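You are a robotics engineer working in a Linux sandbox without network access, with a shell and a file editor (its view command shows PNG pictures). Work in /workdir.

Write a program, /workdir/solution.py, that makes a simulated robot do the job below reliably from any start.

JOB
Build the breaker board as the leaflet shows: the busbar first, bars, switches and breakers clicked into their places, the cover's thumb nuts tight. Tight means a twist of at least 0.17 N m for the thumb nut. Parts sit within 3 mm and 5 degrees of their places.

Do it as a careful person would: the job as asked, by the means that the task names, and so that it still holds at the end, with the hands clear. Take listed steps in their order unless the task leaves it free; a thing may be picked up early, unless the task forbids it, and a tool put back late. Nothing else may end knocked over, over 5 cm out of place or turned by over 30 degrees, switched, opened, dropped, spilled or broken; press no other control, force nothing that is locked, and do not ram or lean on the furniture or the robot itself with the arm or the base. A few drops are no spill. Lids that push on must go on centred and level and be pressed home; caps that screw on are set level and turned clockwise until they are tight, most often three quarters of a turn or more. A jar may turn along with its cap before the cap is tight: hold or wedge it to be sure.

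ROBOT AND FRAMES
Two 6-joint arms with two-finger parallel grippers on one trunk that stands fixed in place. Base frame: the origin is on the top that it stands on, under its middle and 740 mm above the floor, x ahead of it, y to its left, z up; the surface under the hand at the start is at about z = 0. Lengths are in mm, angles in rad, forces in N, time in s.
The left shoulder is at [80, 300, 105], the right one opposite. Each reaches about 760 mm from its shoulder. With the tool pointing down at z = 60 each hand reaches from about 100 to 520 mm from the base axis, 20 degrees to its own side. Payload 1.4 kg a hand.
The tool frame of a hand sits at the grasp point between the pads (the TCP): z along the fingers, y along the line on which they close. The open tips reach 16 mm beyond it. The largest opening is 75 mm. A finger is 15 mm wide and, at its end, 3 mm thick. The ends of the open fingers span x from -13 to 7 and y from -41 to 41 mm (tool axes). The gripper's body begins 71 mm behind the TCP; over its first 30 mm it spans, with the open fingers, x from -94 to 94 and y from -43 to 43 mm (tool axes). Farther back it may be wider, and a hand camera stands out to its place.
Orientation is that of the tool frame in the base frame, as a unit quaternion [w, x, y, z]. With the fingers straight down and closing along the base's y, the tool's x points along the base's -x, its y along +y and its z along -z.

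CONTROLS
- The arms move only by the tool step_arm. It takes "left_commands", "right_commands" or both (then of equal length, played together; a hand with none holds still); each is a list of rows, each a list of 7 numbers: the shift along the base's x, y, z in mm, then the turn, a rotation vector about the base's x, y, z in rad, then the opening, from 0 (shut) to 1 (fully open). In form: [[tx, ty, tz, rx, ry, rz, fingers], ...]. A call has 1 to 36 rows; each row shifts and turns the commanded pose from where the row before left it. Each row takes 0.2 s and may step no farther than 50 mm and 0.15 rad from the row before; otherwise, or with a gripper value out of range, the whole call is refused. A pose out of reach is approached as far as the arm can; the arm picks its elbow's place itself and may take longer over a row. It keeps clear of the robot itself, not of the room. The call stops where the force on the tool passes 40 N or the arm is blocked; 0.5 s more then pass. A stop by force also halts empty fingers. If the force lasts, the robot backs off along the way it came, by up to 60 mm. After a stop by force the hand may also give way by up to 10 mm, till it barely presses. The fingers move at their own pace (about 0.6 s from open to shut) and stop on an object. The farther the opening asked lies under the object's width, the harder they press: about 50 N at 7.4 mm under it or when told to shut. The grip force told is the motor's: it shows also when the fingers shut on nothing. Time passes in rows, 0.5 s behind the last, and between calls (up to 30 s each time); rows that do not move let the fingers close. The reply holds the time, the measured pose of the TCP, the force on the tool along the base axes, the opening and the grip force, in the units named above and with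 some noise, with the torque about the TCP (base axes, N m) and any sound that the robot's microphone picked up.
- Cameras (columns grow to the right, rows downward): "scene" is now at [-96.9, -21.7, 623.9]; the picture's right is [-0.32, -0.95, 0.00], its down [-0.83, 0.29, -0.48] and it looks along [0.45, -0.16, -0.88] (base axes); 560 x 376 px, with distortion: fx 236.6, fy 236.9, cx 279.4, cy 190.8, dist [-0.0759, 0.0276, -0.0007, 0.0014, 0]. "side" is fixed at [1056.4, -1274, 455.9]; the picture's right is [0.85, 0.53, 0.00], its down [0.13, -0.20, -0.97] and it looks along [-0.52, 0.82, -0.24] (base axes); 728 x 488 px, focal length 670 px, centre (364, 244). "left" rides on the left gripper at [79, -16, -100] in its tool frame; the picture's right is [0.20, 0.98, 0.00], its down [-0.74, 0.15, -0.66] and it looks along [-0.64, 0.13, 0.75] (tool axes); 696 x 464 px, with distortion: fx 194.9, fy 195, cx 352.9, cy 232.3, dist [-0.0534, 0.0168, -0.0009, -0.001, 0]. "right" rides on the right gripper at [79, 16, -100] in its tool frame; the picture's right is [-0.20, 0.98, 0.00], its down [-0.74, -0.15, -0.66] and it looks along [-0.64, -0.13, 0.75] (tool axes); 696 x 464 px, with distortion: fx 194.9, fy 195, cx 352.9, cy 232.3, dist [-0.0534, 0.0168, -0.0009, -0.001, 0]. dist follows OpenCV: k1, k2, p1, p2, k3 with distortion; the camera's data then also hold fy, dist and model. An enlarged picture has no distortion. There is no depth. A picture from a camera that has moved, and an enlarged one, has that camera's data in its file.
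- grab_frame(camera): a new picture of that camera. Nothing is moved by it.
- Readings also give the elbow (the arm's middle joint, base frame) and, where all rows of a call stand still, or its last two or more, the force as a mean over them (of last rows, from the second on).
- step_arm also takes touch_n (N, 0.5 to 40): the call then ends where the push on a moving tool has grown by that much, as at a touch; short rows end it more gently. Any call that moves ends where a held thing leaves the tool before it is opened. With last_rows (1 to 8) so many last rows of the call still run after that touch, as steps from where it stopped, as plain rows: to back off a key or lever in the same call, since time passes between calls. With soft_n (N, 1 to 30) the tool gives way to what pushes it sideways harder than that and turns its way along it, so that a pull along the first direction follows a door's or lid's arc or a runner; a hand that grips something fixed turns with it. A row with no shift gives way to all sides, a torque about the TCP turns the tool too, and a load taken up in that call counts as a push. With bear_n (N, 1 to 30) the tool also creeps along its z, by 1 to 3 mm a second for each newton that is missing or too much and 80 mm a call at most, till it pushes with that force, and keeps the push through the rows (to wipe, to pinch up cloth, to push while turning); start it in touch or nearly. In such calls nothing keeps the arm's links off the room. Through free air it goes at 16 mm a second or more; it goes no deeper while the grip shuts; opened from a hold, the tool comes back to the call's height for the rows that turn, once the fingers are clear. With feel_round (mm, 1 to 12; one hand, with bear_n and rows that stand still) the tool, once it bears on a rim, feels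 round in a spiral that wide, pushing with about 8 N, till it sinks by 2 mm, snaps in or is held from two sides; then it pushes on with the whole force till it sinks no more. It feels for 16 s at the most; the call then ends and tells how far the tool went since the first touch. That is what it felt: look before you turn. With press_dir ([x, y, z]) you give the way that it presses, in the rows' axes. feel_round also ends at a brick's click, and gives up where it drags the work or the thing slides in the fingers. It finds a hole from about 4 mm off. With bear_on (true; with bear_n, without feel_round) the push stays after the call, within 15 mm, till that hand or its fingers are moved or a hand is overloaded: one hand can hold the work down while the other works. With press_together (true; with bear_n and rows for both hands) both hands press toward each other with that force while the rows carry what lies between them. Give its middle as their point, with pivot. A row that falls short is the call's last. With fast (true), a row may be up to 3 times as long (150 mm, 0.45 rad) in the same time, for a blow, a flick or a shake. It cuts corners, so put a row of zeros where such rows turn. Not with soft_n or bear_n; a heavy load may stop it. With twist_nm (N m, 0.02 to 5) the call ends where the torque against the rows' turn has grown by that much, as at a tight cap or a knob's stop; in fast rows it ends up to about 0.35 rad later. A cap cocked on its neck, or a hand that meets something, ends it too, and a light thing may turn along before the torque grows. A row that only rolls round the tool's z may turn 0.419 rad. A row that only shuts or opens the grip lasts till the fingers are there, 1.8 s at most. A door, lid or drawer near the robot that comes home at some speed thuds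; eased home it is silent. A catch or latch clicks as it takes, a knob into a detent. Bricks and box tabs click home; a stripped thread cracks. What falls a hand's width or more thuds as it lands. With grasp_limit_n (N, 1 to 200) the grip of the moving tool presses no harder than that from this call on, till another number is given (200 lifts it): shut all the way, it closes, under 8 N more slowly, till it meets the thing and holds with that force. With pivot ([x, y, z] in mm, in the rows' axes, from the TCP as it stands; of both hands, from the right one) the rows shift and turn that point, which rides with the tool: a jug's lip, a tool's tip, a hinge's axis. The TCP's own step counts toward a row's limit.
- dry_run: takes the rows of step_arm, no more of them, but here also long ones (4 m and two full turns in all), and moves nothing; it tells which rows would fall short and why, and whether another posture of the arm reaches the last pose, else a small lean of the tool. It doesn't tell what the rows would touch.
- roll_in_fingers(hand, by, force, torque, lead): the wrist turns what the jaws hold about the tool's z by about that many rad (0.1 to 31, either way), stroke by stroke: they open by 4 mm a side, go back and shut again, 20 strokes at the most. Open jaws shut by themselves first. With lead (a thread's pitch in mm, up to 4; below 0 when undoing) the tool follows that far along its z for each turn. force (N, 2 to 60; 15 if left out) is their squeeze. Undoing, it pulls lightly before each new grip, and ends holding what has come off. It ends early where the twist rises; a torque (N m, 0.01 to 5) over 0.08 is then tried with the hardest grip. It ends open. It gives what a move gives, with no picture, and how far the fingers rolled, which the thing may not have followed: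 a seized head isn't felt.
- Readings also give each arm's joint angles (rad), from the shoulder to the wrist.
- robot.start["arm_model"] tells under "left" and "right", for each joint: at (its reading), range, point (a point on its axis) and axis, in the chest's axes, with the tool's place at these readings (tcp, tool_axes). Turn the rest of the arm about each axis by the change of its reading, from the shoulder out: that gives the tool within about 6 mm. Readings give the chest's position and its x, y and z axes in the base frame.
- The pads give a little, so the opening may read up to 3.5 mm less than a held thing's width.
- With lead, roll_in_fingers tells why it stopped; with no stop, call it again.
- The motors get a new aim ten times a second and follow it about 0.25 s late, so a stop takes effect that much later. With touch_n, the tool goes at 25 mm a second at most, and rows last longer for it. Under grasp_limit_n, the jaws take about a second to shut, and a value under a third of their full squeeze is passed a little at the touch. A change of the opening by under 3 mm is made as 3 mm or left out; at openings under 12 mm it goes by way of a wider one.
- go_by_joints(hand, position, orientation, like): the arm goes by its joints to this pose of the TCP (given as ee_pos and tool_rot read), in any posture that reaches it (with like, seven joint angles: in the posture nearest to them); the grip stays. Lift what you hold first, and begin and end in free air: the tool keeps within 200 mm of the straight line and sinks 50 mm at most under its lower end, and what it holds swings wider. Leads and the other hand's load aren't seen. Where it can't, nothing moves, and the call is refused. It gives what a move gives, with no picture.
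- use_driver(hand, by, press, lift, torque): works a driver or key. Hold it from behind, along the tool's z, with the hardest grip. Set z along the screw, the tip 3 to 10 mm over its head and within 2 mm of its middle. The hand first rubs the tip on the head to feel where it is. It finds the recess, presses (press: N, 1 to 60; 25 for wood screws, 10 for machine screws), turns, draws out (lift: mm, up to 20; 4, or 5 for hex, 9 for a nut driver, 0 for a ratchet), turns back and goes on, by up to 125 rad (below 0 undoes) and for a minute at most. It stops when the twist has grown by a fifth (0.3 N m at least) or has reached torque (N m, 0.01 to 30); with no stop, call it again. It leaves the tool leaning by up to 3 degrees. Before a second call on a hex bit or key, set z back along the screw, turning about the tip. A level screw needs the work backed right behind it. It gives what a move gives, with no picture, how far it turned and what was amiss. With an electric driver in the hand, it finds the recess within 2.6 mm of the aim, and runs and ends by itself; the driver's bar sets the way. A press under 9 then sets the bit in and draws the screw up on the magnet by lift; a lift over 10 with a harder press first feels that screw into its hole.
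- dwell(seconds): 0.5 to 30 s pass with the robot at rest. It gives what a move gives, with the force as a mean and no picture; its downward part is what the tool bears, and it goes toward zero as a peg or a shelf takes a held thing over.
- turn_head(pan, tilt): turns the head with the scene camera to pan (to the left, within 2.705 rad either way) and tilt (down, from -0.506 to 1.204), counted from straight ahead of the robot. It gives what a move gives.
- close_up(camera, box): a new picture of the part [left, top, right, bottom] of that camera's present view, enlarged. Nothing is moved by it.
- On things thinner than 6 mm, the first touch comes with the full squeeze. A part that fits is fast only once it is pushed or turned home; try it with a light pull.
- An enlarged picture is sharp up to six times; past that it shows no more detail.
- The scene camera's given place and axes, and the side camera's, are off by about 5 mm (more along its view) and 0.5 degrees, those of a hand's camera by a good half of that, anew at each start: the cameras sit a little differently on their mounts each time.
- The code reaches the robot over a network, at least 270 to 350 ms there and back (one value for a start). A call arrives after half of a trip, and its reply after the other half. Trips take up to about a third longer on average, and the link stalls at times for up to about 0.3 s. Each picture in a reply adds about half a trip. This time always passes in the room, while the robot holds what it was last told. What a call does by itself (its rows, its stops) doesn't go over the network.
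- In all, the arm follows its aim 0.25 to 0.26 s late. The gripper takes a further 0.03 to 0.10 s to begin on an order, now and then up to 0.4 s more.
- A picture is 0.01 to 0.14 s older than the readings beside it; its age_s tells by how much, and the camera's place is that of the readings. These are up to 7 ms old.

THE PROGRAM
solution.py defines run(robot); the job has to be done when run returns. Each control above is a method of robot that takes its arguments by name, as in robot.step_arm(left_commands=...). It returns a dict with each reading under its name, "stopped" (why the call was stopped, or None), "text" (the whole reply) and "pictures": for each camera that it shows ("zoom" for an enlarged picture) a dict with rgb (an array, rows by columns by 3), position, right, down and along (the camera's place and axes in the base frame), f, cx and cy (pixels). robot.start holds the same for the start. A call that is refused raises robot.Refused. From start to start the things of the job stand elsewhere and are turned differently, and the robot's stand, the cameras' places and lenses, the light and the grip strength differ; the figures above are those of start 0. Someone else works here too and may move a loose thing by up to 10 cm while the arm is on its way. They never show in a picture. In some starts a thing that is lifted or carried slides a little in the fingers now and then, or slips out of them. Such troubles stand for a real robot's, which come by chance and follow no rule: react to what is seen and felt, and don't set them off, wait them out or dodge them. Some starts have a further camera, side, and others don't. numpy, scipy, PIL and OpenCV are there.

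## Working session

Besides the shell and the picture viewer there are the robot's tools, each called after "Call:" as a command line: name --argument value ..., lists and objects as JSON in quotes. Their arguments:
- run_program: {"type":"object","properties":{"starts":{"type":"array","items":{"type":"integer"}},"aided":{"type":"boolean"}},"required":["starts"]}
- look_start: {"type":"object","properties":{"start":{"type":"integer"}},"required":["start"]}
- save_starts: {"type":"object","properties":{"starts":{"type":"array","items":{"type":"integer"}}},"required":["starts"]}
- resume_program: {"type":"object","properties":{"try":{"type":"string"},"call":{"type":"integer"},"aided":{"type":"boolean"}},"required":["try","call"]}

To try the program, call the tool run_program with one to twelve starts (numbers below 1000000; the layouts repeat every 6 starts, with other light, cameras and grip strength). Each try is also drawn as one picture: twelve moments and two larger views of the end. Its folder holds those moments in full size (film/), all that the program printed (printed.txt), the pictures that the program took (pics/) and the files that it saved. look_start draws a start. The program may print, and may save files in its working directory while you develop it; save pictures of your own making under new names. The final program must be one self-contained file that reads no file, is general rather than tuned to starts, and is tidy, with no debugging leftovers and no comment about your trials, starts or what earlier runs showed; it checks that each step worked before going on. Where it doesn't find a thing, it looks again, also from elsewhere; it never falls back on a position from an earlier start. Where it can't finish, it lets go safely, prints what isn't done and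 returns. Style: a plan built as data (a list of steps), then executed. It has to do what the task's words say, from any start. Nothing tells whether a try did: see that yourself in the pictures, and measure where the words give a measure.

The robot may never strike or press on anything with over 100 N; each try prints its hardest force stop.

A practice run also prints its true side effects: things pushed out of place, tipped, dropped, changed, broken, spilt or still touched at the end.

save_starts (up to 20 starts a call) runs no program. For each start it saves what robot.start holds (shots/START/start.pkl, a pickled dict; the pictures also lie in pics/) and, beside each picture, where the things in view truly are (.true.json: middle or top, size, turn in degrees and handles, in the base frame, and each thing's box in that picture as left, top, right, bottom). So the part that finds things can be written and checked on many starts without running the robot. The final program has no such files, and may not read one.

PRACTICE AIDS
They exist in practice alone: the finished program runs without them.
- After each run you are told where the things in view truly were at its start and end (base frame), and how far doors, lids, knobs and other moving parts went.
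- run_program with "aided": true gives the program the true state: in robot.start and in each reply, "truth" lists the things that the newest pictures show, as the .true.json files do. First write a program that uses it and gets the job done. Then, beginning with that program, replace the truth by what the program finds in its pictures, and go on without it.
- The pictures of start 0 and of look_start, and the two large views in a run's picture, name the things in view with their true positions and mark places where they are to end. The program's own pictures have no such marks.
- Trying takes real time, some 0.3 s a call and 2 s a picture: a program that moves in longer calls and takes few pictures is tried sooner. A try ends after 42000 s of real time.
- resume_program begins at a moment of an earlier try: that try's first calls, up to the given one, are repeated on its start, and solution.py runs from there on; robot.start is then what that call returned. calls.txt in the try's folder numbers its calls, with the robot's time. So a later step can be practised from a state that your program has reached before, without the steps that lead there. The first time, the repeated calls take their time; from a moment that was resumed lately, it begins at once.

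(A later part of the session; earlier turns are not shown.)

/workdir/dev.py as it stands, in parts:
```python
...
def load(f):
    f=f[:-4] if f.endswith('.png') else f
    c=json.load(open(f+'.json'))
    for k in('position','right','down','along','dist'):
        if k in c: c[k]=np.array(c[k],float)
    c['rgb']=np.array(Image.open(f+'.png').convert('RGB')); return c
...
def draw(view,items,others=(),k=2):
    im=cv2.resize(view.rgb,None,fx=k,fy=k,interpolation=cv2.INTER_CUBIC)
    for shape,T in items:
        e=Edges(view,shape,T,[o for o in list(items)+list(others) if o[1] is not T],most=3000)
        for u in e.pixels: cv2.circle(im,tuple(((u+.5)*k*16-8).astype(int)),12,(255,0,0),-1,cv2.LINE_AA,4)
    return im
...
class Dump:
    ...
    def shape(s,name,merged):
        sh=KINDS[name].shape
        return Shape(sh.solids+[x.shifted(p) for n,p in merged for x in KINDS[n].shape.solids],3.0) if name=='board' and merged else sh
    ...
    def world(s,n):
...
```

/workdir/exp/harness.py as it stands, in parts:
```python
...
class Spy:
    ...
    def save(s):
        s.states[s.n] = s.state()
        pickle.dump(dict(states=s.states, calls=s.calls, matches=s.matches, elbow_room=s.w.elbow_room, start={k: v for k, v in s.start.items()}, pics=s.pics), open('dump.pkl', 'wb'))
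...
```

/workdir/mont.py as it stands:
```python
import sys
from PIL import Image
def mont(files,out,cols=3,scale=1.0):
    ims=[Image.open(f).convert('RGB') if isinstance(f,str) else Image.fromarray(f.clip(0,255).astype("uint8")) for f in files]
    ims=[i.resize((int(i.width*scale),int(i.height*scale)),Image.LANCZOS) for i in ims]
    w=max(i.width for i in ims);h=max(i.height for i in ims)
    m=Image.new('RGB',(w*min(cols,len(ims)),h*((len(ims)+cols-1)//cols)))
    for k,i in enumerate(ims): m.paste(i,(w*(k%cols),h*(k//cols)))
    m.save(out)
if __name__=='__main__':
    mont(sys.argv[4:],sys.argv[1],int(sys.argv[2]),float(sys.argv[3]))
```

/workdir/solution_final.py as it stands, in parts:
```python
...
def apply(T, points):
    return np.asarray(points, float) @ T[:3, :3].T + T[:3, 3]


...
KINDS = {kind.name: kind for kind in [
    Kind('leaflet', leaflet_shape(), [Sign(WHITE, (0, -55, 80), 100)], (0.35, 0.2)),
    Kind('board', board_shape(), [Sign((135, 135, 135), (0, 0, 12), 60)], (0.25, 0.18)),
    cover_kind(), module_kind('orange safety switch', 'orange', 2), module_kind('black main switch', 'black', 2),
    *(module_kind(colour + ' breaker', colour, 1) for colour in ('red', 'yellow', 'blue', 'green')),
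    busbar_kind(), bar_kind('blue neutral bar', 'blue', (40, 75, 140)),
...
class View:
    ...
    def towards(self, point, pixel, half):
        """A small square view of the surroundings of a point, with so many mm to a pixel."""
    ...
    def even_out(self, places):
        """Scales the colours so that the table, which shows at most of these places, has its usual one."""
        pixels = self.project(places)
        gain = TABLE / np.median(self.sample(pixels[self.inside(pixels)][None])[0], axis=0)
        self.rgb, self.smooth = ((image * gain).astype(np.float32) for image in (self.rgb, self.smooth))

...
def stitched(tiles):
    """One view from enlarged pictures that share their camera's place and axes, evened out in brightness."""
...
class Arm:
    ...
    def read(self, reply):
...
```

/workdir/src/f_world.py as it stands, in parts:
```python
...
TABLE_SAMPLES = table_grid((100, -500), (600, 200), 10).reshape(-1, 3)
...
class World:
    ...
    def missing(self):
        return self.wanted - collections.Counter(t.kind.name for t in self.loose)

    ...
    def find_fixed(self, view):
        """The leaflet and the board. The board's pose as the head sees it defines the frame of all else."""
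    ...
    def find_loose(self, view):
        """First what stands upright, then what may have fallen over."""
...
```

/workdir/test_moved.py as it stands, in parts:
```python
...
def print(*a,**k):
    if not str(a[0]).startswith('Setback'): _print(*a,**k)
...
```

```bash
cd /workdir && cat runs/049_start204/printed.txt; ls runs/049_start204/pics | grep png | sed -n '95,160p' | tr '\n' ' '; cat src/d_view.py | sed -n 1,120p; cat test_find2.py
```

```text
Setback: a part has slipped out of the fingers.
Setback: the blue neutral bar is not where it was.
Setback: no blue neutral bar is in sight.
Setback: no blue neutral bar is in sight.
Setback: no blue neutral bar is in sight.
Setback: no blue neutral bar is in sight.
Setback: the blue neutral bar is not where it was.
Setback: no blue neutral bar is in sight.
Not done, since no blue neutral bar is in sight: blue neutral bar, green earth bar, black main switch, orange safety switch, red breaker, yellow breaker, yellow breaker, blue breaker, blue breaker, green breaker, cover, thumb nut, thumb nut
164_scene.png 165_zoom.png 166_zoom.png 167_zoom.png 168_zoom.png 169_zoom.png 170_zoom.png 171_zoom.png 172_zoom.png 173_zoom.png 176_scene.png 177_zoom.png 178_zoom.png 179_zoom.png 180_zoom.png 181_zoom.png 182_zoom.png 183_zoom.png 184_zoom.png 185_zoom.png 187_scene.png 188_zoom.png 189_zoom.png 190_zoom.png 191_zoom.png 192_zoom.png 193_zoom.png 194_zoom.png 195_zoom.png 196_zoom.png 199_right.png 200_zoom.png 201_zoom.png 202_zoom.png 203_zoom.png 204_zoom.png 205_zoom.png 206_zoom.png 207_zoom.png 208_zoom.png 212_left.png 213_zoom.png 214_zoom.png 215_zoom.png 216_zoom.png 217_zoom.png 218_zoom.png 219_zoom.png 220_zoom.png 221_zoom.png 225_right.png 226_zoom.png 227_zoom.png 228_zoom.png 229_zoom.png 230_zoom.png 231_zoom.png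 232_zoom.png 233_zoom.png 234_zoom.png 237_right.png 238_zoom.png 239_zoom.png 240_zoom.png 241_zoom.png 242_zoom.png 

# ---------------------------------------------------------------- pictures

class View:
    """A picture with its camera; the pose T may be a better one than the camera tells."""

    def __init__(self, picture, T=None):
        self.rgb = picture['rgb']
        self.height, self.width = self.rgb.shape[:2]
        self.focal = vec(picture['f'], picture.get('fy', picture['f']))
        self.centre = vec(picture['cx'], picture['cy']) - 0.5
        self.dist = np.array(picture.get('dist', np.zeros(5)), float)
        u, _, vt = np.linalg.svd(np.array([picture[k] for k in ('right', 'down', 'along')]).T)
        self.told = pose(u @ vt, picture['position'])
        self.T = self.told if T is None else T
        self.smooth = cv2.GaussianBlur(self.rgb.astype(np.float32), (0, 0), 0.7)
        self.hidden = np.zeros((self.height, self.width), np.uint8)

    def project(self, points):
        p = apply(inv(self.T), points)
        z = np.maximum(p[..., 2], 1e-3)
        x, y = p[..., 0] / z, p[..., 1] / z
        if self.dist.any():
            k1, k2, p1, p2, k3 = self.dist
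            r2 = np.minimum(x * x + y * y, 6.0)
            radial = 1 + r2 * (k1 + r2 * (k2 + r2 * k3))
            x, y = (x * radial + 2 * p1 * x * y + p2 * (r2 + 2 * x * x),
                    y * radial + 2 * p2 * x * y + p1 * (r2 + 2 * y * y))
        return np.stack([x, y], -1) * self.focal + self.centre

    def towards(self, point, pixel, half):
        """A small square view of the surroundings of a point, with so many mm to a pixel."""
        eye = self.T[:3, 3]
        far, along = np.linalg.norm(point - eye), unit(point - eye)
        right = unit(np.cross(self.T[:3, 1], along))
        axes = np.array([right, np.cross(along, right), along])
        across = (np.mgrid[-half:half, -half:half][::-1].transpose(1, 2, 0) + 0.5) * pixel
        pixels = self.project(point + across @ axes[:2])
        coarser = np.linalg.norm(pixels[half, half + 1] - pixels[half, half])
        source = cv2.GaussianBlur(self.rgb, (0, 0), 0.4 * coarser) if coarser > 1.3 else self.rgb
        view = View({'rgb': self.sample(pixels, source), 'f': far / pixel, 'cx': half, 'cy': half,
                     'position': eye, **dict(zip(('right', 'down', 'along'), axes))})
        view.hidden = (~self.inside(pixels)).astype(np.uint8)
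        return view

    def even_out(self, places):
        """Scales the colours so that the table, which shows at most of these places, has its usual one."""
        pixels = self.project(places)
        gain = TABLE / np.median(self.sample(pixels[self.inside(pixels)][None])[0], axis=0)
        self.rgb, self.smooth = ((image * gain).astype(np.float32) for image in (self.rgb, self.smooth))

    def inside(self, pixels, margin=2):
        ok = (pixels >= margin).all(-1) & (pixels < (self.width - 1 - margin, self.height - 1 - margin)).all(-1)
        at = np.where(ok[..., None], pixels, 0).round().astype(int)
        return ok & (self.hidden[at[..., 1], at[..., 0]] == 0)

    def sample(self, pixels, image=None):
        at = pixels.astype(np.float32)
        return cv2.remap(self.smooth if image is None else image, at[..., 0], at[..., 1],
                         cv2.INTER_LINEAR, borderMode=cv2.BORDER_REPLICATE)


class Edges:
    """The edges of one body that a view should show, with the colours expected on both sides."""

    def __init__(self, view, shape, T, others=(), most=900):
        eye = view.T[:3, 3]
        corners, local, along = shape.outline(apply(inv(T), eye))
        index = np.flatnonzero(view.inside(view.project(apply(T, local))))
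        stride = len(index) // (3 * most) + 1
        index = index[::stride]
        points, along = apply(T, local[index]), along[index] @ T[:3, :3].T
        sight = apply(T, corners[index]) - eye
        far = np.linalg.norm(sight, axis=1)
        across = np.cross(sight / far[:, None], along)
        slant = np.linalg.norm(across, axis=1)
        across /= slant[:, None] + 1e-9
        spread = np.maximum(0.6, far / view.focal[0])
        colours, own, clear = [], [], []
        for sign in (-1, 1):
            rays = sight + across * (sign * spread)[:, None]
            rays /= np.linalg.norm(rays, axis=1, keepdims=True)
            reach, colour, normal, owner = cast([(shape, T), *others], eye, rays)
            off_face = np.abs(((rays * reach[:, None] - sight) * normal).sum(1))
            own.append((owner == 0) & (off_face < 0.5 + spread) & (np.abs(reach - far) < 1 + 15 * spread))
            clear.append(own[-1] | (reach > far - 1 - 3 * spread))
            colours.append(colour)
        seen = (own[0] | own[1]) & clear[0] & clear[1] & (slant > 0.25)
        c0, c1 = colours
        step = (c1 - c0) / (c1 + c0 + 60).mean(1, keepdims=True)
        contrast = np.linalg.norm(step, axis=1)
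        keep = np.flatnonzero(seen & (contrast > 0.07))
        stride, keep = stride * (len(keep) // most + 1), keep[::len(keep) // most + 1]
        self.view, self.index, self.local = view, index[keep], local[index[keep]]
        self.sides = np.stack([c0[keep], c1[keep]], 1)
        self.step = step[keep] / contrast[keep, None]
        self.pixels = view.project(points[keep])
        tangent = view.project(points[keep] + 0.1 * along[keep]) - self.pixels
        length = np.linalg.norm(tangent, axis=1)
        stretch = length / 0.1 * shape.spacing * stride
        self.weight = np.minimum(1.0, contrast[keep] / 0.25) * np.minimum(1.0, stretch / 3)
        self.normal = tangent[:, ::-1] * (1, -1) / length[:, None]
        sideways = ((view.project(points[keep] + 0.1 * across[keep]) - self.pixels) * self.normal).sum(1)
        self.normal *= np.sign(sideways)[:, None]
        self.scale = np.abs(sideways) / 0.1

    def __len__(self):
        return len(self.local)

    def candidates(self, reach, count=4):
        """Across each edge, the offsets (pixels) and merits of the likeliest steps in colour."""
        offsets = np.arange(-reach - 3, reach + 4, dtype=float)
        line = self.pixels[:, None] + offsets[None, :, None] * self.normal[:, None]
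        tangent = self.normal[:, None, ::-1] * (1, -1)
        profile = sum(self.view.sample(line + k * tangent) for k in (-1.5, 0, 1.5)) / 3
        slope = ((profile[:, 2:] - profile[:, :-2]) * self.step[:, None]).sum(2)
        left, mid, right = slope[:, 1:-3], slope[:, 2:-2], slope[:, 3:-1]
        before, after = profile[:, 1:-5], profile[:, 5:-1]
        strength = np.maximum(mid, 0) / ((before + after).mean(2) + 40)
exec(open('/workdir/dev.py').read())
import sys,time
def log(*a): pass
for s in eval(sys.argv[2]):
    run=f'{sys.argv[1]}_start{s}'; v=pano1(run); w=Dump(run).world(15); w.fixed=[]; w.loose=[]; w.board=None; t0=time.time(); sc=[]
    def log(*a):
        if a[0]=='find' and a[2] and not np.isscalar(a[2][0]): sc.append((a[1],[x[0] for x in a[2]]))
    w.find_fixed(v); w.find_loose(v); tr=truth(s%6); bad=[]
    for t in w.fixed+w.loose:
        if t.kind.name=='board': continue
        u=min((u for u in tr if t.kind.name in u['name']),key=lambda u:np.linalg.norm(np.array(u['centre'][:2])-t.T[:2,3]))
        e=np.linalg.norm(np.array(u['centre'][:2])-t.T[:2,3]); da=(np.degrees(yaw_of(t.T))-u['yaw']+180/t.kind.folds)%(360/t.kind.folds)-180/t.kind.folds
        if e>20 or (abs(da)>6 and t.kind.folds<3) or not t.upright(): bad.append((t.kind.name,round(e),round(da)))
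    print(s,len(w.fixed),dict(w.missing()),bad,[(n[:7],x[:3]) for n,x in sc if sys.argv[3] in n],f'{time.time()-t0:.0f}s',flush=True)
```

```bash
cd /workdir && cat src/e_arm.py; cat exp/harness.py
```

```text
# ---------------------------------------------------------------- arms

FRICTION = vec(4, 22, 16, 13, 14, 14) / 1000       # how far each joint trails its command, rad
STIFFNESS = vec(80, 85, 72, 10, 10, 10) * 1000     # N mm / rad
FIRST_SPREAD = np.diag(np.r_[[0.015, 0.015, 0.015, 0.04, 0.04, 0.04], [8, 8, 2], np.zeros(6)] ** 2)
FULL_OPENING = 75.0


class Trouble(Exception):
    """A step cannot be done this way."""


def tool_reading(reply, side):
    w, x, y, z = reply[side + '_tool_rot']
    return pose(Rotation.from_quat([x, y, z, w]).as_matrix(), reply[side + '_ee_pos'])


def zoom_on(robot, camera, view, points, most):
    """An enlarged picture of the part of a view that holds these points."""
    pixels = view.project(points)
    size = vec(view.width, view.height)
    half = size / 2 * min(1.0, max(1 / most, (np.ptp(pixels, axis=0) / size).max()))
    middle = np.clip((pixels.min(0) + pixels.max(0)) / 2, half, size - half)
    frame = [float(v) for v in (*np.maximum(middle - half, 0), *np.minimum(middle + half, size))]
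    zoom = View(robot.close_up(camera=camera, box=frame)['pictures']['zoom'])
    zoom.T = view.T @ inv(view.told) @ zoom.told
    return zoom


def panorama(robot, camera, T=None):
    """All that a camera sees, put together from nine enlarged pictures."""
    frame = View(robot.grab_frame(camera=camera)['pictures'][camera])
    tiles = []
    for i, j in sorted(itertools.product(range(3), repeat=2), key=lambda ij: abs(ij[0] - 1) + abs(ij[1] - 1)):
        part = (0.32 * vec(i, j, i, j) + (0, 0, 0.36, 0.36)) * ([frame.width, frame.height] * 2)
        tiles.append(robot.close_up(camera=camera, box=[float(v) for v in part.round(1)])['pictures']['zoom'])
    view = stitched(tiles)
    if T is not None:
        view.T = T @ inv(frame.told) @ view.told
    return view


class Arm:
    """One arm. It learns from its camera how its readings err, and leads its joints through their friction."""

    def __init__(self, robot, side):
        self.robot, self.side = robot, side
        self.chain = Chain(robot.start['arm_model'][side], vec(*robot.start['chest position']))
        self.mount = inv(tool_reading(robot.start, side)) @ View(robot.start['pictures'][side]).told
        self.eyes = []                              # where the camera was told to be, in the tool's frame as read
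        self.errors = np.zeros(15)                  # six joints, the base's shift, the tool's shift and turn
        self.spread = FIRST_SPREAD.copy()
        self.lag = np.zeros(6)                      # command less reading, joint by joint
        self.grip = FULL_OPENING
        self.held, self.grasp, self.width_held = None, None, 0.0
        self.heard = collections.Counter()          # 'snap' as a catch takes, 'pop' as one lets go
        self.q = None
        self.read(robot.start)
        self.forget(1.0)
        self.home = self.q.copy()

    def read(self, reply):
        coarse = vec(*reply[self.side + '_joint angles'])[Chain.USED]
        T, J = self.chain.jacobian(coarse)
        fine = J[:3] * 0.0003 ** 2
        miss = vec(*reply[self.side + '_ee_pos']) - T[:3, 3]
        q = coarse + fine.T @ np.linalg.solve(fine @ J[:3].T + 0.1 ** 2 * np.eye(3), miss)
        if self.q is not None:
            self.forget(np.abs(q - self.q).max())
        self.q, self.reading = q, tool_reading(reply, self.side)
        self.stopped = bool(reply.get('stopped')) or 'hand out of reach' in reply.get('text', '')
        self.force = vec(*reply.get(self.side + '_mean force', reply[self.side + '_wrist_force']))
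        self.torque = vec(*reply[self.side + '_torque'])
        self.opening = reply[self.side + '_width']
        self.heard.update(re.findall('snap|pop', str(reply.get('heard'))))
        if self.held:
            self.held.T = self.tool() @ self.held.in_hand

    def forget(self, turned):
        """What was learned about the tool's local error fades as the joints turn."""
        keep = math.exp(-turned / 0.6 - 0.01)
        fade = np.r_[np.ones(9), np.full(6, keep)]
        self.errors *= fade
        self.spread *= np.outer(fade, fade)
        self.spread[9:, 9:] += (1 - keep ** 2) * doubt(1.5, 0.5)

    def tool(self, q=None):
        """Where the tool truly is."""
        T = self.chain.forward((self.q if q is None else q) + self.errors[:6])
        return moved(T, self.errors[6:9] + self.errors[9:12], self.errors[12:])

    def angles(self, T, near=None):
        """The readings at which the tool truly has the pose T."""
        bare = moved(T, -self.errors[6:9] - self.errors[9:12], -self.errors[12:])
        q = self.chain.inverse(bare, None if near is None else near + self.errors[:6])
        return None if q is None else q - self.errors[:6]

    def influence(self, point):
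        """How the errors shift and turn a point that rides with the tool."""
        T, J = self.chain.jacobian(self.q + self.errors[:6])
        carry = np.eye(6)
        carry[:3, 3:] = -skew(point - T[:3, 3])
        return carry @ np.hstack([J, np.eye(6)[:, :3], np.eye(6)])

    def hold(self, thing, grasp):
        self.held, self.grasp, self.width_held = thing, grasp, self.opening
        thing.in_hand = inv(self.tool()) @ thing.T

    def bodies(self):
        T = self.tool()
        return [(fingers_shape(round(self.opening)), T), (palm_shape(self.side), T)]

    def skeleton(self, q):
        """Points along the links, from the shoulder to the fingers."""
        T, points, _ = self.chain.links(q)
        joints = np.vstack([points[1:5], T[:3, 3]])
        return np.linspace(joints[:-1], joints[1:], 7).reshape(-1, 3)

    def bulk(self, q):
        """Balls that cover the forearm and the motors of the wrist: their middles and radii."""
        _, points, axes = self.chain.links(q + self.errors[:6])
        motor = points[4] + 30 * axes[4] * np.sign(axes[4] @ (points[4] - points[5]))
        return np.vstack([np.linspace(points[2], points[3], 7), motor]) + self.errors[6:9], vec(*[30] * 6, 42, 42)

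    def room(self, T, near=None):
        """How far from their limits the joints are at a pose of the tool; below 0 where it is out of reach."""
        return self.chain.room(self.angles(T, near))

    def inward(self, T):
        return unit((self.chain.points[0] - T[:3, 3]) * (1, 1, 0))

    def lifted(self, T, height, near=None):
        """The pose so much higher; at the edge of its reach the tool leans outward as well."""
        axis = np.cross(UP, self.inward(T))
        poses = (moved(T, height * UP, axis * lean) for lean in np.arange(0, 0.5, 0.035))
        return next((P for P in poses if self.room(P, near) > 0.025), T)

    def snap(self, *regions, most=4):
        """A picture from the hand once it has come to rest, and an enlarged one of each set of points."""
        for count in range(5):
            view = View(self.robot.grab_frame(camera=self.side)['pictures'][self.side])
            self.eyes.append((inv(self.reading) @ view.told)[:3, 3])
            usual = np.linalg.norm(self.eyes[-1] - np.median(self.eyes, axis=0)) < 1.1
            if usual or count and np.linalg.norm(self.eyes[-1] - self.eyes[-2]) < 0.3:
                break
            self.squeeze(self.grip)
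        view.T = self.tool() @ self.mount
        return [view] + [zoom_on(self.robot, self.side, view, points, most) for points in regions]

    def play(self, aims, grips=None, rest=1, free=True, **options):
        """Commands these joint angles one after the other."""
        expected, aim = self.q, self.q + self.lag
        grips = [self.grip] * len(aims) if grips is None else grips
        rows, T = [], self.chain.forward(aim)
        for aim, self.grip in zip(aims, grips):
            goal = self.chain.forward(aim)
            d, w = gap(T, goal)
            count = int(max(np.linalg.norm(d) / 48, np.linalg.norm(w) / 0.145)) + 1
            rows += [[*map(float, d / count), *map(float, w / count), self.grip / FULL_OPENING]] * count
            T, expected = goal, np.clip(expected, aim - FRICTION, aim + FRICTION)
        rows += [[0.0] * 6 + [self.grip / FULL_OPENING]] * rest
        trust = np.clip(0.5 + 4 * np.ptp([self.q + self.lag, *aims], axis=0), 0, 0.9)
        for first in range(0, len(rows), 36):
            self.read(self.robot.step_arm(**{self.side + '_commands': rows[first:first + 36]}, **options))
            if self.stopped:
                self.lag = np.zeros(6)
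            if self.held and self.opening < self.width_held - 3:
                self.held = None
                raise Trouble('a part has slipped out of the fingers')
            if self.stopped:
                return
        self.lag = aim - self.q
        if free:
            self.lag = np.clip(self.lag + trust * (self.q - expected), -1.6 * FRICTION, 1.6 * FRICTION)

    def deflection(self, force=(0, 0, 0), torque=(0, 0, 0)):
        """How far the commands must lead the joints for the tool to exert this force (N) and torque (N m)."""
        return self.chain.jacobian(self.q)[1].T @ np.r_[force, 1000 * np.asarray(torque)] / STIFFNESS

    def lead(self, route):
        """Commands for a route of joint angles, each ahead of its joint by the friction."""
        lag, last, aims = np.clip(self.lag, -FRICTION, FRICTION), self.q.copy(), []
        for q in route:
            moving = np.abs(q - last) > 0.002
            lag = np.where(moving, FRICTION * np.sign(q - last), lag)
            last = np.where(moving, q, last)
            aims.append(last + lag)
        return aims

    def line(self, goal, step):
        """The joint angles along a straight line from the tool to the goal."""
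        here, q, route = self.tool(), self.q, []
        d, w = gap(here, goal)
        count = int(max(np.linalg.norm(d), 300 * np.linalg.norm(w)) / step) + 1
        for k in range(count):
            q = self.angles(between(here, goal, (k + 1) / count), q)
            if self.chain.room(q) < -0.03:
                raise Trouble('the hand does not reach there')
            route.append(q)
        return route

    def slide(self, goal, step=12, **options):
        self.play(self.lead(self.line(goal, step)), **options)

    def rise(self, height):
        self.slide(self.lifted(self.tool(), height, self.q), 8)

    def squeeze(self, opening):
        self.play([self.q + self.lag], [min(opening, FULL_OPENING)], rest=2, free=False)

    def tipped(self, q, rise):
        """The angles q with the shoulder alone turned so that the tool rises by so many mm."""
        rate = self.chain.jacobian(q)[1][2, 1]
        return q + np.eye(6)[1] * rise / rate

    def dip(self, depth, push=4.0):
        """Lowers the tool by the shoulder alone, which keeps its line best, till it is down or is pushed back."""
        goal = self.tool()[2, 3] - depth
        for _ in range(5):
            drop = min(self.tool()[2, 3] - goal, 13)
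            step, lag = self.tipped(self.q, -drop) - self.q, 0.2 * self.lag
            lag[1] = max(FRICTION[1], self.lag[1] * np.sign(step[1])) * np.sign(step[1])
            rows = int(drop) // 2 + 1
            self.play([self.q + lag + step * (k + 1) / rows for k in range(rows)], rest=2, free=False)
            if self.tool()[2, 3] < goal + 1 or self.force[2] > push or self.stopped:
                break

    def press(self, force):
        self.play([self.q + self.deflection(force=-force * UP)], rest=2, free=False)

    def twist(self, torque):
        """Twists clockwise about the upright, a little at a time; tells whether it meets with this torque."""
        for _ in range(6):
            lead = self.deflection(torque=min(self.torque[2] - 1.3 * torque, 0) * UP)
            self.play([self.q + self.lag + lead], rest=3, free=False)
            log('    twist', np.round(100 * self.torque), self.force)  #DBG
            if self.torque[2] > torque:
                return True
        return False

    def relax(self):
        self.play(np.linspace(self.q + self.lag, self.q, 7)[1:], rest=2, free=False)

    def line_up(self, goal, weights, above):
        """Settles so far above a goal that a dip will take the tool through it."""
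        q = self.angles(goal, self.q)
        if self.chain.room(q) < 0:
            raise Trouble('the hand does not reach there')
        hover = self.tool(self.tipped(q, above))
        d, w = gap(self.tool(), hover)
        if np.linalg.norm(d) > 4 or np.linalg.norm(w) > 0.03:
            self.slide(hover, 6)
        swing = self.chain.jacobian(q)[1][:, 1]
        level = np.eye(6) - np.outer(swing / swing[2], np.eye(6)[2])
        self.settle(hover, np.vstack([weights @ level, np.eye(6)[2] / (0.7 * above)]))

    def settle(self, goal, weights, tries=16):
        """Nudges as few joints as it takes till the weighted miss from the goal is small; tells whether it is."""
        for k in range(tries + 1):
            miss = weights @ np.concatenate(gap(self.tool(), goal))
            if np.linalg.norm(miss) < max(1, 0.25 * (k - 2)):
                return True
            if k == tries or self.stopped or np.linalg.norm(self.force) > 16:
                return False
            J = weights @ self.chain.jacobian(self.q + self.errors[:6])[1]
            options = []
            for chosen in itertools.product((0, 1), repeat=6):
                A = J * chosen
                step = np.linalg.solve(A.T @ A + 100 * np.eye(6), A.T @ miss)
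                scatter = 0.0015 ** 2 * (A * A).sum()
                options.append((((miss - A @ step) ** 2).sum() + scatter, chosen, step))
            _, chosen, step = min(options[1:], key=lambda option: option[0])
            way = np.sign(step)
            ahead = np.maximum(self.lag * way, 0.8 * FRICTION)
            self.play([self.q + np.where(chosen, step + way * ahead, 0.2 * self.lag)])


def tolerance(tool, frame, shifts, turns):
    """Weights for a miss of the tool, from what a frame that rides with it may be off: mm and degrees, own axes."""
    carry = np.eye(6)
    carry[:3, 3:] = -skew(frame[:3, 3] - tool[:3, 3])
    own = np.kron(np.eye(2), frame[:3, :3].T)
    return np.diag(1 / np.r_[np.ones(3) * shifts, np.radians(np.ones(3) * turns)]) @ own @ carry


# ================================================================ dev harness
import pickle, copy, glob, traceback, time, os
np.set_printoptions(precision=1, suppress=True, linewidth=200)
SPY = None
def d6(A, B):
    D = inv(A) @ B; return np.r_[D[:3, 3], np.degrees(rotvec_of(D[:3, :3]))].round(1)
def log(*a):
    print(f'[{SPY.n}]', *a, file=SPY.file, flush=True)
    if a[0] in ('TROUBLE',):
        print(f'[{SPY.n}]', *a); SPY.troubles += 1
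        if SPY.troubles >= MAX_TROUBLES: raise SystemExit
def describe(o):
    G = o.grasp.T; return f'{o.arm.side} cost {o.cost:.1f} tip {apply(G,(0,0,16)).round()} tilt {np.degrees(np.arccos(-G[2,2])):.0f} lean {np.degrees(o.grasp.lean):.0f} w {o.grasp.width:.0f}'
def checkpoint(step): log('STEP', PLAN.index(step), step.part, f't={SPY.t:.0f}')
class Spy:
    def __init__(s, robot):
        s.r = robot; s.start = robot.start; s.Refused = robot.Refused; s.n = 0; s.w = None; s.states = {}; s.calls = []; s.matches = []; s.merged = []; s.t = 0; s.pics = 0; s.troubles = 0; s.seen = set()
        s.file = open('log.txt', 'w')
    def state(s):
        w = s.w; things = w.fixed + w.loose
        return copy.deepcopy(dict(arms=[{a: b for a, b in x.__dict__.items() if a not in ('robot', 'chain', 'held', 'grasp')} | {'graspv': x.grasp and x.grasp.__dict__} | {'heldi': things.index(x.held) if x.held in things else None} for x in w.arms],
            things=[{a: b for a, b in t.__dict__.items() if a not in ('kind', 'shape')} | {'name': t.kind.name, 'fixed': t in w.fixed} for t in things], merged=s.merged,
            handled=w.handled and w.handled.name, rest={a: b for a, b in w.__dict__.items() if a not in ('handled', 'robot', 'arms', 'stand', 'board', 'fixed', 'loose', 'elbow_room')}))
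    def restore(s, saved, n):
        st = copy.deepcopy(saved['states'][n]); w = s.w; s.n = n; w.elbow_room = saved['elbow_room']; w.__dict__.update(st['rest']); things = []; w.handled = KINDS.get(st.get('handled'))
        for d in st['things']:
            t = Thing(KINDS[d.pop('name')], d['T'], 1, 1); (w.fixed if d.pop('fixed') else w.loose).append(t); t.__dict__.update(d); things.append(t)
        w.board = next((t for t in w.fixed if t.kind.name == 'board'), None); s.merged = st['merged']
        if s.merged: w.board.shape = Shape(w.board.shape.solids + [x.shifted(p) for name, p in s.merged for x in KINDS[name].shape.solids], 3.0)
        for a, d in zip(w.arms, st['arms']):
            i = d.pop('heldi'); g = d.pop('graspv', None); a.grasp = Grasp((0, 0, 0), 0, 0, 0, 0, 0); a.grasp.__dict__.update(g or {}); a.__dict__.update(d); a.held = None if i is None else things[i]
    def __getattr__(s, name):
        def f(**k):
            if s.w: s.states[s.n] = s.state()
            try: r = getattr(s.r, name)(**k)
            except s.r.Refused as e:
                log('REFUSED', name, e); raise
            s.n += 1; s.t = r.get('t', s.t)
            for p in r.get('pictures', {}).values(): s.pics += 1; p['tag'] = s.pics
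            s.calls.append((s.n, name, k, {a: b for a, b in r.items() if a != 'pictures'}))
            for u in r.get('truth') or []:
                key = (u['name'], tuple(np.round(u['centre'])), round(u['yaw']))
                if key not in s.seen: s.seen.add(key); log('      truth', u['name'], u['centre'], u['yaw'], {k: v for k, v in u.items() if k not in ('name', 'centre', 'yaw', 'box', 'size', 'handles')} or '')
            if r.get('stopped') or r.get('heard') or name in ('roll_in_fingers',):
                log('   !', name, r.get('stopped'), [l for l in r['text'].split('\n') if not l.startswith(('t:', 'left_', 'right_', 'chest', 'head', 'right joints', 'left joints', 'truth'))])
            return r
        return f
    def save(s):
        s.states[s.n] = s.state()
        pickle.dump(dict(states=s.states, calls=s.calls, matches=s.matches, elbow_room=s.w.elbow_room, start={k: v for k, v in s.start.items()}, pics=s.pics), open('dump.pkl', 'wb'))
_build_in, _match, _view_init = World.build_in, World.match, View.__init__
def build_in(w, thing, place, merge):
    if merge: SPY.merged.append((thing.kind.name, place))
    _build_in(w, thing, place, merge)
def match(w, views, thing, cov, *a, **k):
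    prior = thing.T; fit = _match(w, views, thing, cov, *a, **k)
    SPY.matches.append(dict(n=SPY.n, name=thing.kind.name, views=[(v.tag, v.T) for v in views], prior=prior, cov=cov, fit=fit and (fit.T, fit.score), merged=list(SPY.merged),
        others=[(t.kind.name, t.T) for t in w.fixed + w.loose if t is not thing], arms=[(x.side, x.opening, x.tool()) for x in w.arms]))
    return fit
def view_init(v, picture, T=None): _view_init(v, picture, T); v.tag = picture.get('tag')
World.build_in, World.match, View.__init__ = build_in, match, view_init
RESUME, RESUMES, MAX_TROUBLES = None, [], 12
def main(world):
    why = None if RESUME else persist(world, prepare)
    for step in PLAN[max(0, len(world.built) - 1):]:
        why = why or persist(world, carry_out, step)
    persist(world, withdraw)
    print('why', why)
def run(robot):
    global SPY, RESUME
    SPY = Spy(robot); t0 = time.time(); c0 = time.process_time()
    for run_, n_ in RESUMES if robot.start['t'] > 0 else ():
        saved = pickle.load(open(glob.glob(f'/workdir/runs/{run_}*/dump.pkl')[0], 'rb'))
        if any(c[0] == n_ and abs(c[3].get('t', -9) - robot.start['t']) < 0.6 for c in saved['calls']): RESUME = (run_, n_); SPY.start = saved['start']; break
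    SPY.w = w = World(SPY, [step.part for step in PLAN])
    if RESUME: SPY.restore(saved, RESUME[1])
    try: main(w)
    except SystemExit: pass
    except Exception: traceback.print_exc(); traceback.print_exc(file=SPY.file)
    SPY.save(); print(f'calls {SPY.n} pics {SPY.pics} sim {SPY.t:.0f}s real {time.time()-t0:.0f}s cpu {time.process_time()-c0:.0f}s built {len(PLAN)-sum(w.wanted.values())}')
```

```bash
cd /workdir && ls runs/049_start204/pics | grep png | sort -n | sed -n '1,95p' | tr '\n' ' '; sed -n 120,253p src/d_view.py; ls runs/049_start204; grep -n "true\|truth" runs/049_start204/*.txt | head
```

```text
000_left.png 000_right.png 000_scene.png 000_side.png 001_right.png 002_zoom.png 005_left.png 006_zoom.png 008_scene.png 009_zoom.png 010_zoom.png 011_zoom.png 012_zoom.png 013_zoom.png 014_zoom.png 015_zoom.png 016_zoom.png 017_zoom.png 020_right.png 023_right.png 024_zoom.png 025_zoom.png 027_right.png 028_zoom.png 029_zoom.png 037_right.png 038_zoom.png 039_zoom.png 042_right.png 043_zoom.png 044_zoom.png 047_right.png 048_zoom.png 049_zoom.png 061_right.png 062_zoom.png 063_zoom.png 069_right.png 070_zoom.png 072_zoom.png 079_right.png 080_zoom.png 081_zoom.png 085_right.png 086_zoom.png 087_zoom.png 089_right.png 091_zoom.png 094_right.png 095_zoom.png 101_right.png 102_zoom.png 110_scene.png 111_zoom.png 112_zoom.png 113_zoom.png 114_zoom.png 115_zoom.png 116_zoom.png 117_zoom.png 118_zoom.png 119_zoom.png 122_scene.png 123_zoom.png 124_zoom.png 125_zoom.png 126_zoom.png 127_zoom.png 128_zoom.png 129_zoom.png 130_zoom.png 131_zoom.png 133_scene.png 134_zoom.png 135_zoom.png 136_zoom.png 137_zoom.png 138_zoom.png 139_zoom.png 140_zoom.png 141_zoom.png 142_zoom.png 145_right.png 146_zoom.png 147_zoom.png 148_zoom.png 149_zoom.png 150_zoom.png 151_zoom.png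 152_zoom.png 153_zoom.png 154_zoom.png 157_right.png 158_zoom.png 164_scene.png         strength = np.maximum(mid, 0) / ((before + after).mean(2) + 40)
        merit = strength ** 2 / (strength ** 2 + 0.05 ** 2)
        merit *= np.exp(-0.5 * (tint_gap(before, self.sides[:, :1]) + tint_gap(after, self.sides[:, 1:])) / 0.35 ** 2)
        merit *= (mid > left) & (mid >= right) & self.view.inside(line[:, 3:-3])
        place = offsets[3:-3] + 0.5 * (left - right) / np.minimum(left - 2 * mid + right, -1e-6)
        best = np.argsort(-merit, axis=1)[:, :count]
        merit = np.take_along_axis(merit, best, 1)
        return np.where(merit > 0, np.take_along_axis(place, best, 1), 0), merit

    def jacobian(self, T, about):
        """Pixels across each edge for a shift, and for a turn about a point (base axes)."""
        points = apply(T, self.local)
        here = self.view.project(points)
        rate = np.stack([((self.view.project(points + d) - here) * self.normal).sum(1) / 0.01
                         for d in 0.01 * np.eye(3)], 1)
        return np.hstack([rate, np.cross(points - about, rate)])

    def offset(self, T):
        return ((self.view.project(apply(T, self.local)) - self.pixels) * self.normal).sum(1)


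def tint(colours):
    logs = np.log(colours + 25.0)
    return logs - logs.mean(-1, keepdims=True)


def tint_gap(a, b):
    return ((tint(a) - tint(b)) ** 2).sum(-1)


def colour_gap(a, b):
    return tint_gap(a, b) + 0.15 * np.log((a.mean(-1) + 25) / (b.mean(-1) + 25)) ** 2


def likeness(colours, colour):
    """From 0 to 1, how well colours of an evened view match this one."""
    lighter = np.log((colours.mean(-1) + 25) / (np.mean(colour) + 25))
    return np.exp(-0.5 * (tint_gap(colours, vec(*colour)) / 0.2 ** 2 + (lighter / 0.3) ** 2))


def skew(v):
    return np.array([[0, -v[2], v[1]], [v[2], 0, -v[0]], [-v[1], v[0], 0]])


def doubt(shifts, turns, pivot=(0, 0, 0)):
    """Covariance of a pose from spreads in mm and degrees; it turns about a point this far off."""
    spread = np.diag(np.concatenate([np.ones(3) * shifts, np.radians(np.ones(3) * turns)]))
    spread[:3, 3:] = skew(pivot) @ spread[3:, 3:]
    return spread @ spread.T


class Fit:
    def __init__(self, T, cov, score, count):
        self.T, self.cov, self.score, self.count = T, cov, score, count


def fit_pose(views, shape, prior, cov, others=(), start=None, reaches=(14, 7, 4), most=900):
    """Moves a shape from its likely pose till its edges lie on those in the views."""
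    T = prior if start is None else start
    stiff = np.linalg.inv(cov)
    total, score, count = stiff, 0.0, 0
    for reach in reaches:
        sets = [e for e in (Edges(v, shape, T, others, most) for v in views) if len(e) > 3]
        if not sets:
            return Fit(T, cov, 0.0, 0)
        found = [e.candidates(reach) for e in sets]
        place, merit = (np.concatenate([f[k] for f in found]) for k in (0, 1))
        weight = np.concatenate([e.weight for e in sets])
        floor = np.concatenate([np.hypot(0.45, 0.15 * e.scale) for e in sets])
        J = np.concatenate([e.jacobian(T, T[:3, 3]) for e in sets])
        for width in np.geomspace(reach / 2, reach / 6, 6):
            sigma = np.maximum(width, floor)
            miss = place - np.concatenate([e.offset(T) for e in sets])[:, None]
            like = merit * np.exp(-0.5 * (miss / sigma[:, None]) ** 2)
            share = like / (like.sum(1, keepdims=True) + 0.1)
            w = weight * 0.15 / np.maximum(0.5 * sigma, floor) ** 2
            total = stiff + J.T @ (J * (w * share.sum(1))[:, None])
            pull = J.T @ (w * (share * miss).sum(1)) + stiff @ np.concatenate(gap(T, prior))
            step = np.linalg.solve(total, pull)
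            T = moved(T, step[:3], step[3:])
        close = merit * np.exp(-0.5 * (miss / (2 * floor[:, None])) ** 2)
        score, count = float(close.max(1) @ weight / weight.sum()), len(weight)
    return Fit(T, np.linalg.inv(total), score, count)


def search(view, shape, poses, cov, radius, others=(), keep=3):
    """Slides each pose's edges over the picture; returns the best matches as poses."""
    blur = cv2.GaussianBlur(view.smooth, (0, 0), 1.3)
    level = blur.mean(2, keepdims=True) * 2 + 40
    gx, gy = (cv2.Sobel(blur, cv2.CV_32F, a, 1 - a, scale=0.25) / level for a in (1, 0))
    tints = tint(view.smooth).astype(np.float32)
    steps = np.arange(-radius, radius + 1, 2.0)
    slides = np.stack(np.meshgrid(steps, steps), -1).reshape(-1, 2)
    matches = []
    for T in poses:
        e = Edges(view, shape, T, others, 160)
        if len(e) < 10:
            continue
        at, normal = e.pixels[:, None] + slides, e.normal[:, None]
        slope = view.sample(at, gx) * normal[..., :1] + view.sample(at, gy) * normal[..., 1:]
        strength = np.maximum((slope * e.step[:, None]).sum(2), 0)
        wrong = sum(((view.sample(at + k * normal, tints) - tint(e.sides[:, None, i])) ** 2).sum(2)
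                    for i, k in enumerate((-2.5, 2.5)))
        merit = strength / (strength + 0.04) * np.exp(-0.5 * wrong / 0.35 ** 2)
        scores = (e.weight @ merit / e.weight.sum()).reshape(len(steps), -1).astype(np.float32)
        peaks = np.flatnonzero(scores == cv2.dilate(scores, np.ones((5, 5))))
        for i in peaks[np.argsort(-scores.flat[peaks])[:keep]]:
            matches.append((scores.flat[i], T, e, slides[i]))
    results = []
    for _, T, e, slide in sorted(matches, key=lambda m: -m[0])[:keep]:
        J = e.jacobian(T, T[:3, 3])
        step = np.linalg.solve(J.T @ J / 20 + np.linalg.inv(cov), J.T @ (e.normal @ slide) / 20)
        results.append(moved(T, step[:3], step[3:]))
    return results


def stitched(tiles):
    """One view from enlarged pictures that share their camera's place and axes, evened out in brightness."""
    views = [View(tile) for tile in tiles]
    focal = max(v.focal[0] for v in views)
    ends = np.array([(corner - v.centre) / v.focal * focal for v in views for corner in ((0, 0), (v.width, v.height))])
    centre, (width, height) = -ends.min(0), np.ptp(ends, axis=0).astype(int)
    whole = np.full((height, width, 3), np.nan, np.float32)
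    for v in views:
        k = focal / v.focal
        part = cv2.warpAffine(v.rgb.astype(np.float32), np.c_[np.diag(k), centre - k * v.centre], (width, height),
                              borderValue=(np.nan,) * 3)
        ratios = (whole + 1) / (part + 1)
        shared = np.isfinite(ratios).all(2)
        whole = np.where(np.isnan(whole), part * (np.median(ratios[shared], 0) if shared.any() else 1), whole)
    view = View({**tiles[0], 'rgb': np.nan_to_num(whole), 'f': focal, 'fy': focal,
                 'cx': centre[0] + 0.5, 'cy': centre[1] + 0.5})
    view.hidden = cv2.dilate(np.isnan(whole[..., 0]).astype(np.uint8), np.ones((7, 7)))
    return view
calls.txt
film
film.png
pics
printed.txt
solution.py
```

```bash
cd /workdir && cat > t7.py <<'E'
exec(open('/workdir/dev.py').read())
import time
def log(*a):
    if a[0]=='find' and ('bar' in a[1] or 'nut' in a[1]): print(*a)
run='049_start204'
def pan(a):
    v=stitched([load(f'runs/{run}/pics/{k:03d}_zoom.png') for k in range(a,a+9)]); v.even_out(TABLE_SAMPLES); return v
w=Dump('040_start66').world(15); w.fixed=[]; w.loose=[]; w.board=None
for a in w.arms: a.q=a.home.copy()
v=pan(9); w.find_fixed(v)
w.handled=KINDS['blue neutral bar']; w.wanted['busbar']=0
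for a in (111,123,134):
    v=pan(a); w.loose=[]; t0=time.time(); w.find_loose(v); print(a,dict(w.missing()),round(time.time()-t0))
    t=[t for t in w.loose if 'neutral' in t.kind.name]
    if t:
        t=t[0]; print(t.T.round(2))
        n=v.towards(apply(t.T,t.shape.middle),0.6,110); n.rgb=np.clip(n.rgb,0,255).astype(np.uint8)
        Image.fromarray(np.hstack([cv2.resize(n.rgb,None,fx=2,fy=2),draw(n,[(t.shape,t.T)])])).save(f'pics/ly{a}.png')
E
python3 t7.py
```

```text
find green earth bar [(np.float64(0.23), [580.0, -414.0], [0.0, 0.0, 1.0]), (np.float64(0.01), [731.0, -169.0], [0.0, -0.0, 1.0]), (np.float64(0.0), [723.0, -329.0], [0.0, -0.0, 1.0])]
find thumb nut [(0.88, [291.0, -275.0], [-0.0, 0.0, 1.0]), (0.88, [357.0, -280.0], [-0.0, 0.0, 1.0]), (0.36, [758.0, -339.0], [-0.0, -0.0, 1.0])]
find thumb nut [(0.88, [357.0, -280.0], [-0.0, 0.0, 1.0]), (0.36, [758.0, -339.0], [-0.0, -0.0, 1.0]), (0.34, [363.0, 29.0], [-0.0, -0.0, 1.0])]
find blue neutral bar [(0.49, [478.0, -330.0], [-0.0, 1.0, -0.0]), (np.float64(0.03), [462.0, -336.0], [0.0, -0.0, 1.0]), (np.float64(0.01), [576.0, 305.0], [0.0, 1.0, 0.0])]
111 {} 28
[[   0.47    0.     -0.88  477.58]
 [  -0.88    0.     -0.47 -330.1 ]
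 [   0.      1.      0.      6.1 ]
 [   0.      0.      0.      1.  ]]
find green earth bar [(np.float64(0.2), [584.0, -414.0], [0.0, -0.0, 1.0]), (np.float64(0.01), [737.0, -166.0], [-0.0, -0.0, 1.0]), (np.float64(0.01), [493.0, -226.0], [-0.0, 0.0, 1.0])]
find thumb nut [(0.88, [294.0, -274.0], [-0.0, 0.0, 1.0]), (0.88, [361.0, -279.0], [-0.0, 0.0, 1.0]), (0.35, [747.0, -332.0], [-0.0, -0.0, 1.0])]
find thumb nut [(0.88, [361.0, -279.0], [-0.0, 0.0, 1.0]), (0.35, [747.0, -332.0], [-0.0, -0.0, 1.0]), (np.float64(0.3), [555.0, -204.0], [-0.0, -0.0, 1.0])]
find blue neutral bar [(0.51, [482.0, -330.0], [-0.0, 1.0, -0.0]), (np.float64(0.03), [466.0, -336.0], [0.0, -0.0, 1.0]), (np.float64(0.01), [580.0, 309.0], [0.0, 1.0, -0.0])]
123 {} 28
[[   0.47    0.     -0.89  481.79]
 [  -0.89    0.     -0.47 -329.63]
 [   0.      1.      0.      6.1 ]
 [   0.      0.      0.      1.  ]]
find green earth bar [(np.float64(0.25), [576.0, -413.0], [0.0, -0.0, 1.0]), (np.float64(0.01), [587.0, 294.0], [-0.0, -0.0, 1.0]), (np.float64(0.0), [715.0, -332.0], [0.0, -0.0, 1.0])]
find thumb nut [(0.86, [288.0, -276.0], [-0.0, 0.0, 1.0]), (0.83, [354.0, -280.0], [-0.0, 0.0, 1.0]), (np.float64(0.36), [634.0, 218.0], [0.0, 0.0, 1.0])]
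find thumb nut [(0.83, [354.0, -280.0], [-0.0, 0.0, 1.0]), (np.float64(0.36), [634.0, 218.0], [0.0, 0.0, 1.0]), (0.32, [340.0, 14.0], [0.0, 0.0, 1.0])]
find blue neutral bar [(0.5, [475.0, -330.0], [-0.0, 1.0, -0.0]), (np.float64(0.03), [452.0, -331.0], [-0.0, -0.0, 1.0]), (np.float64(0.02), [539.0, 293.0], [0.0, -0.0, 1.0])]
134 {} 26
[[   0.47    0.     -0.88  474.6 ]
 [  -0.88    0.     -0.47 -330.35]
 [   0.      1.      0.      6.1 ]
 [   0.      0.      0.      1.  ]]
```

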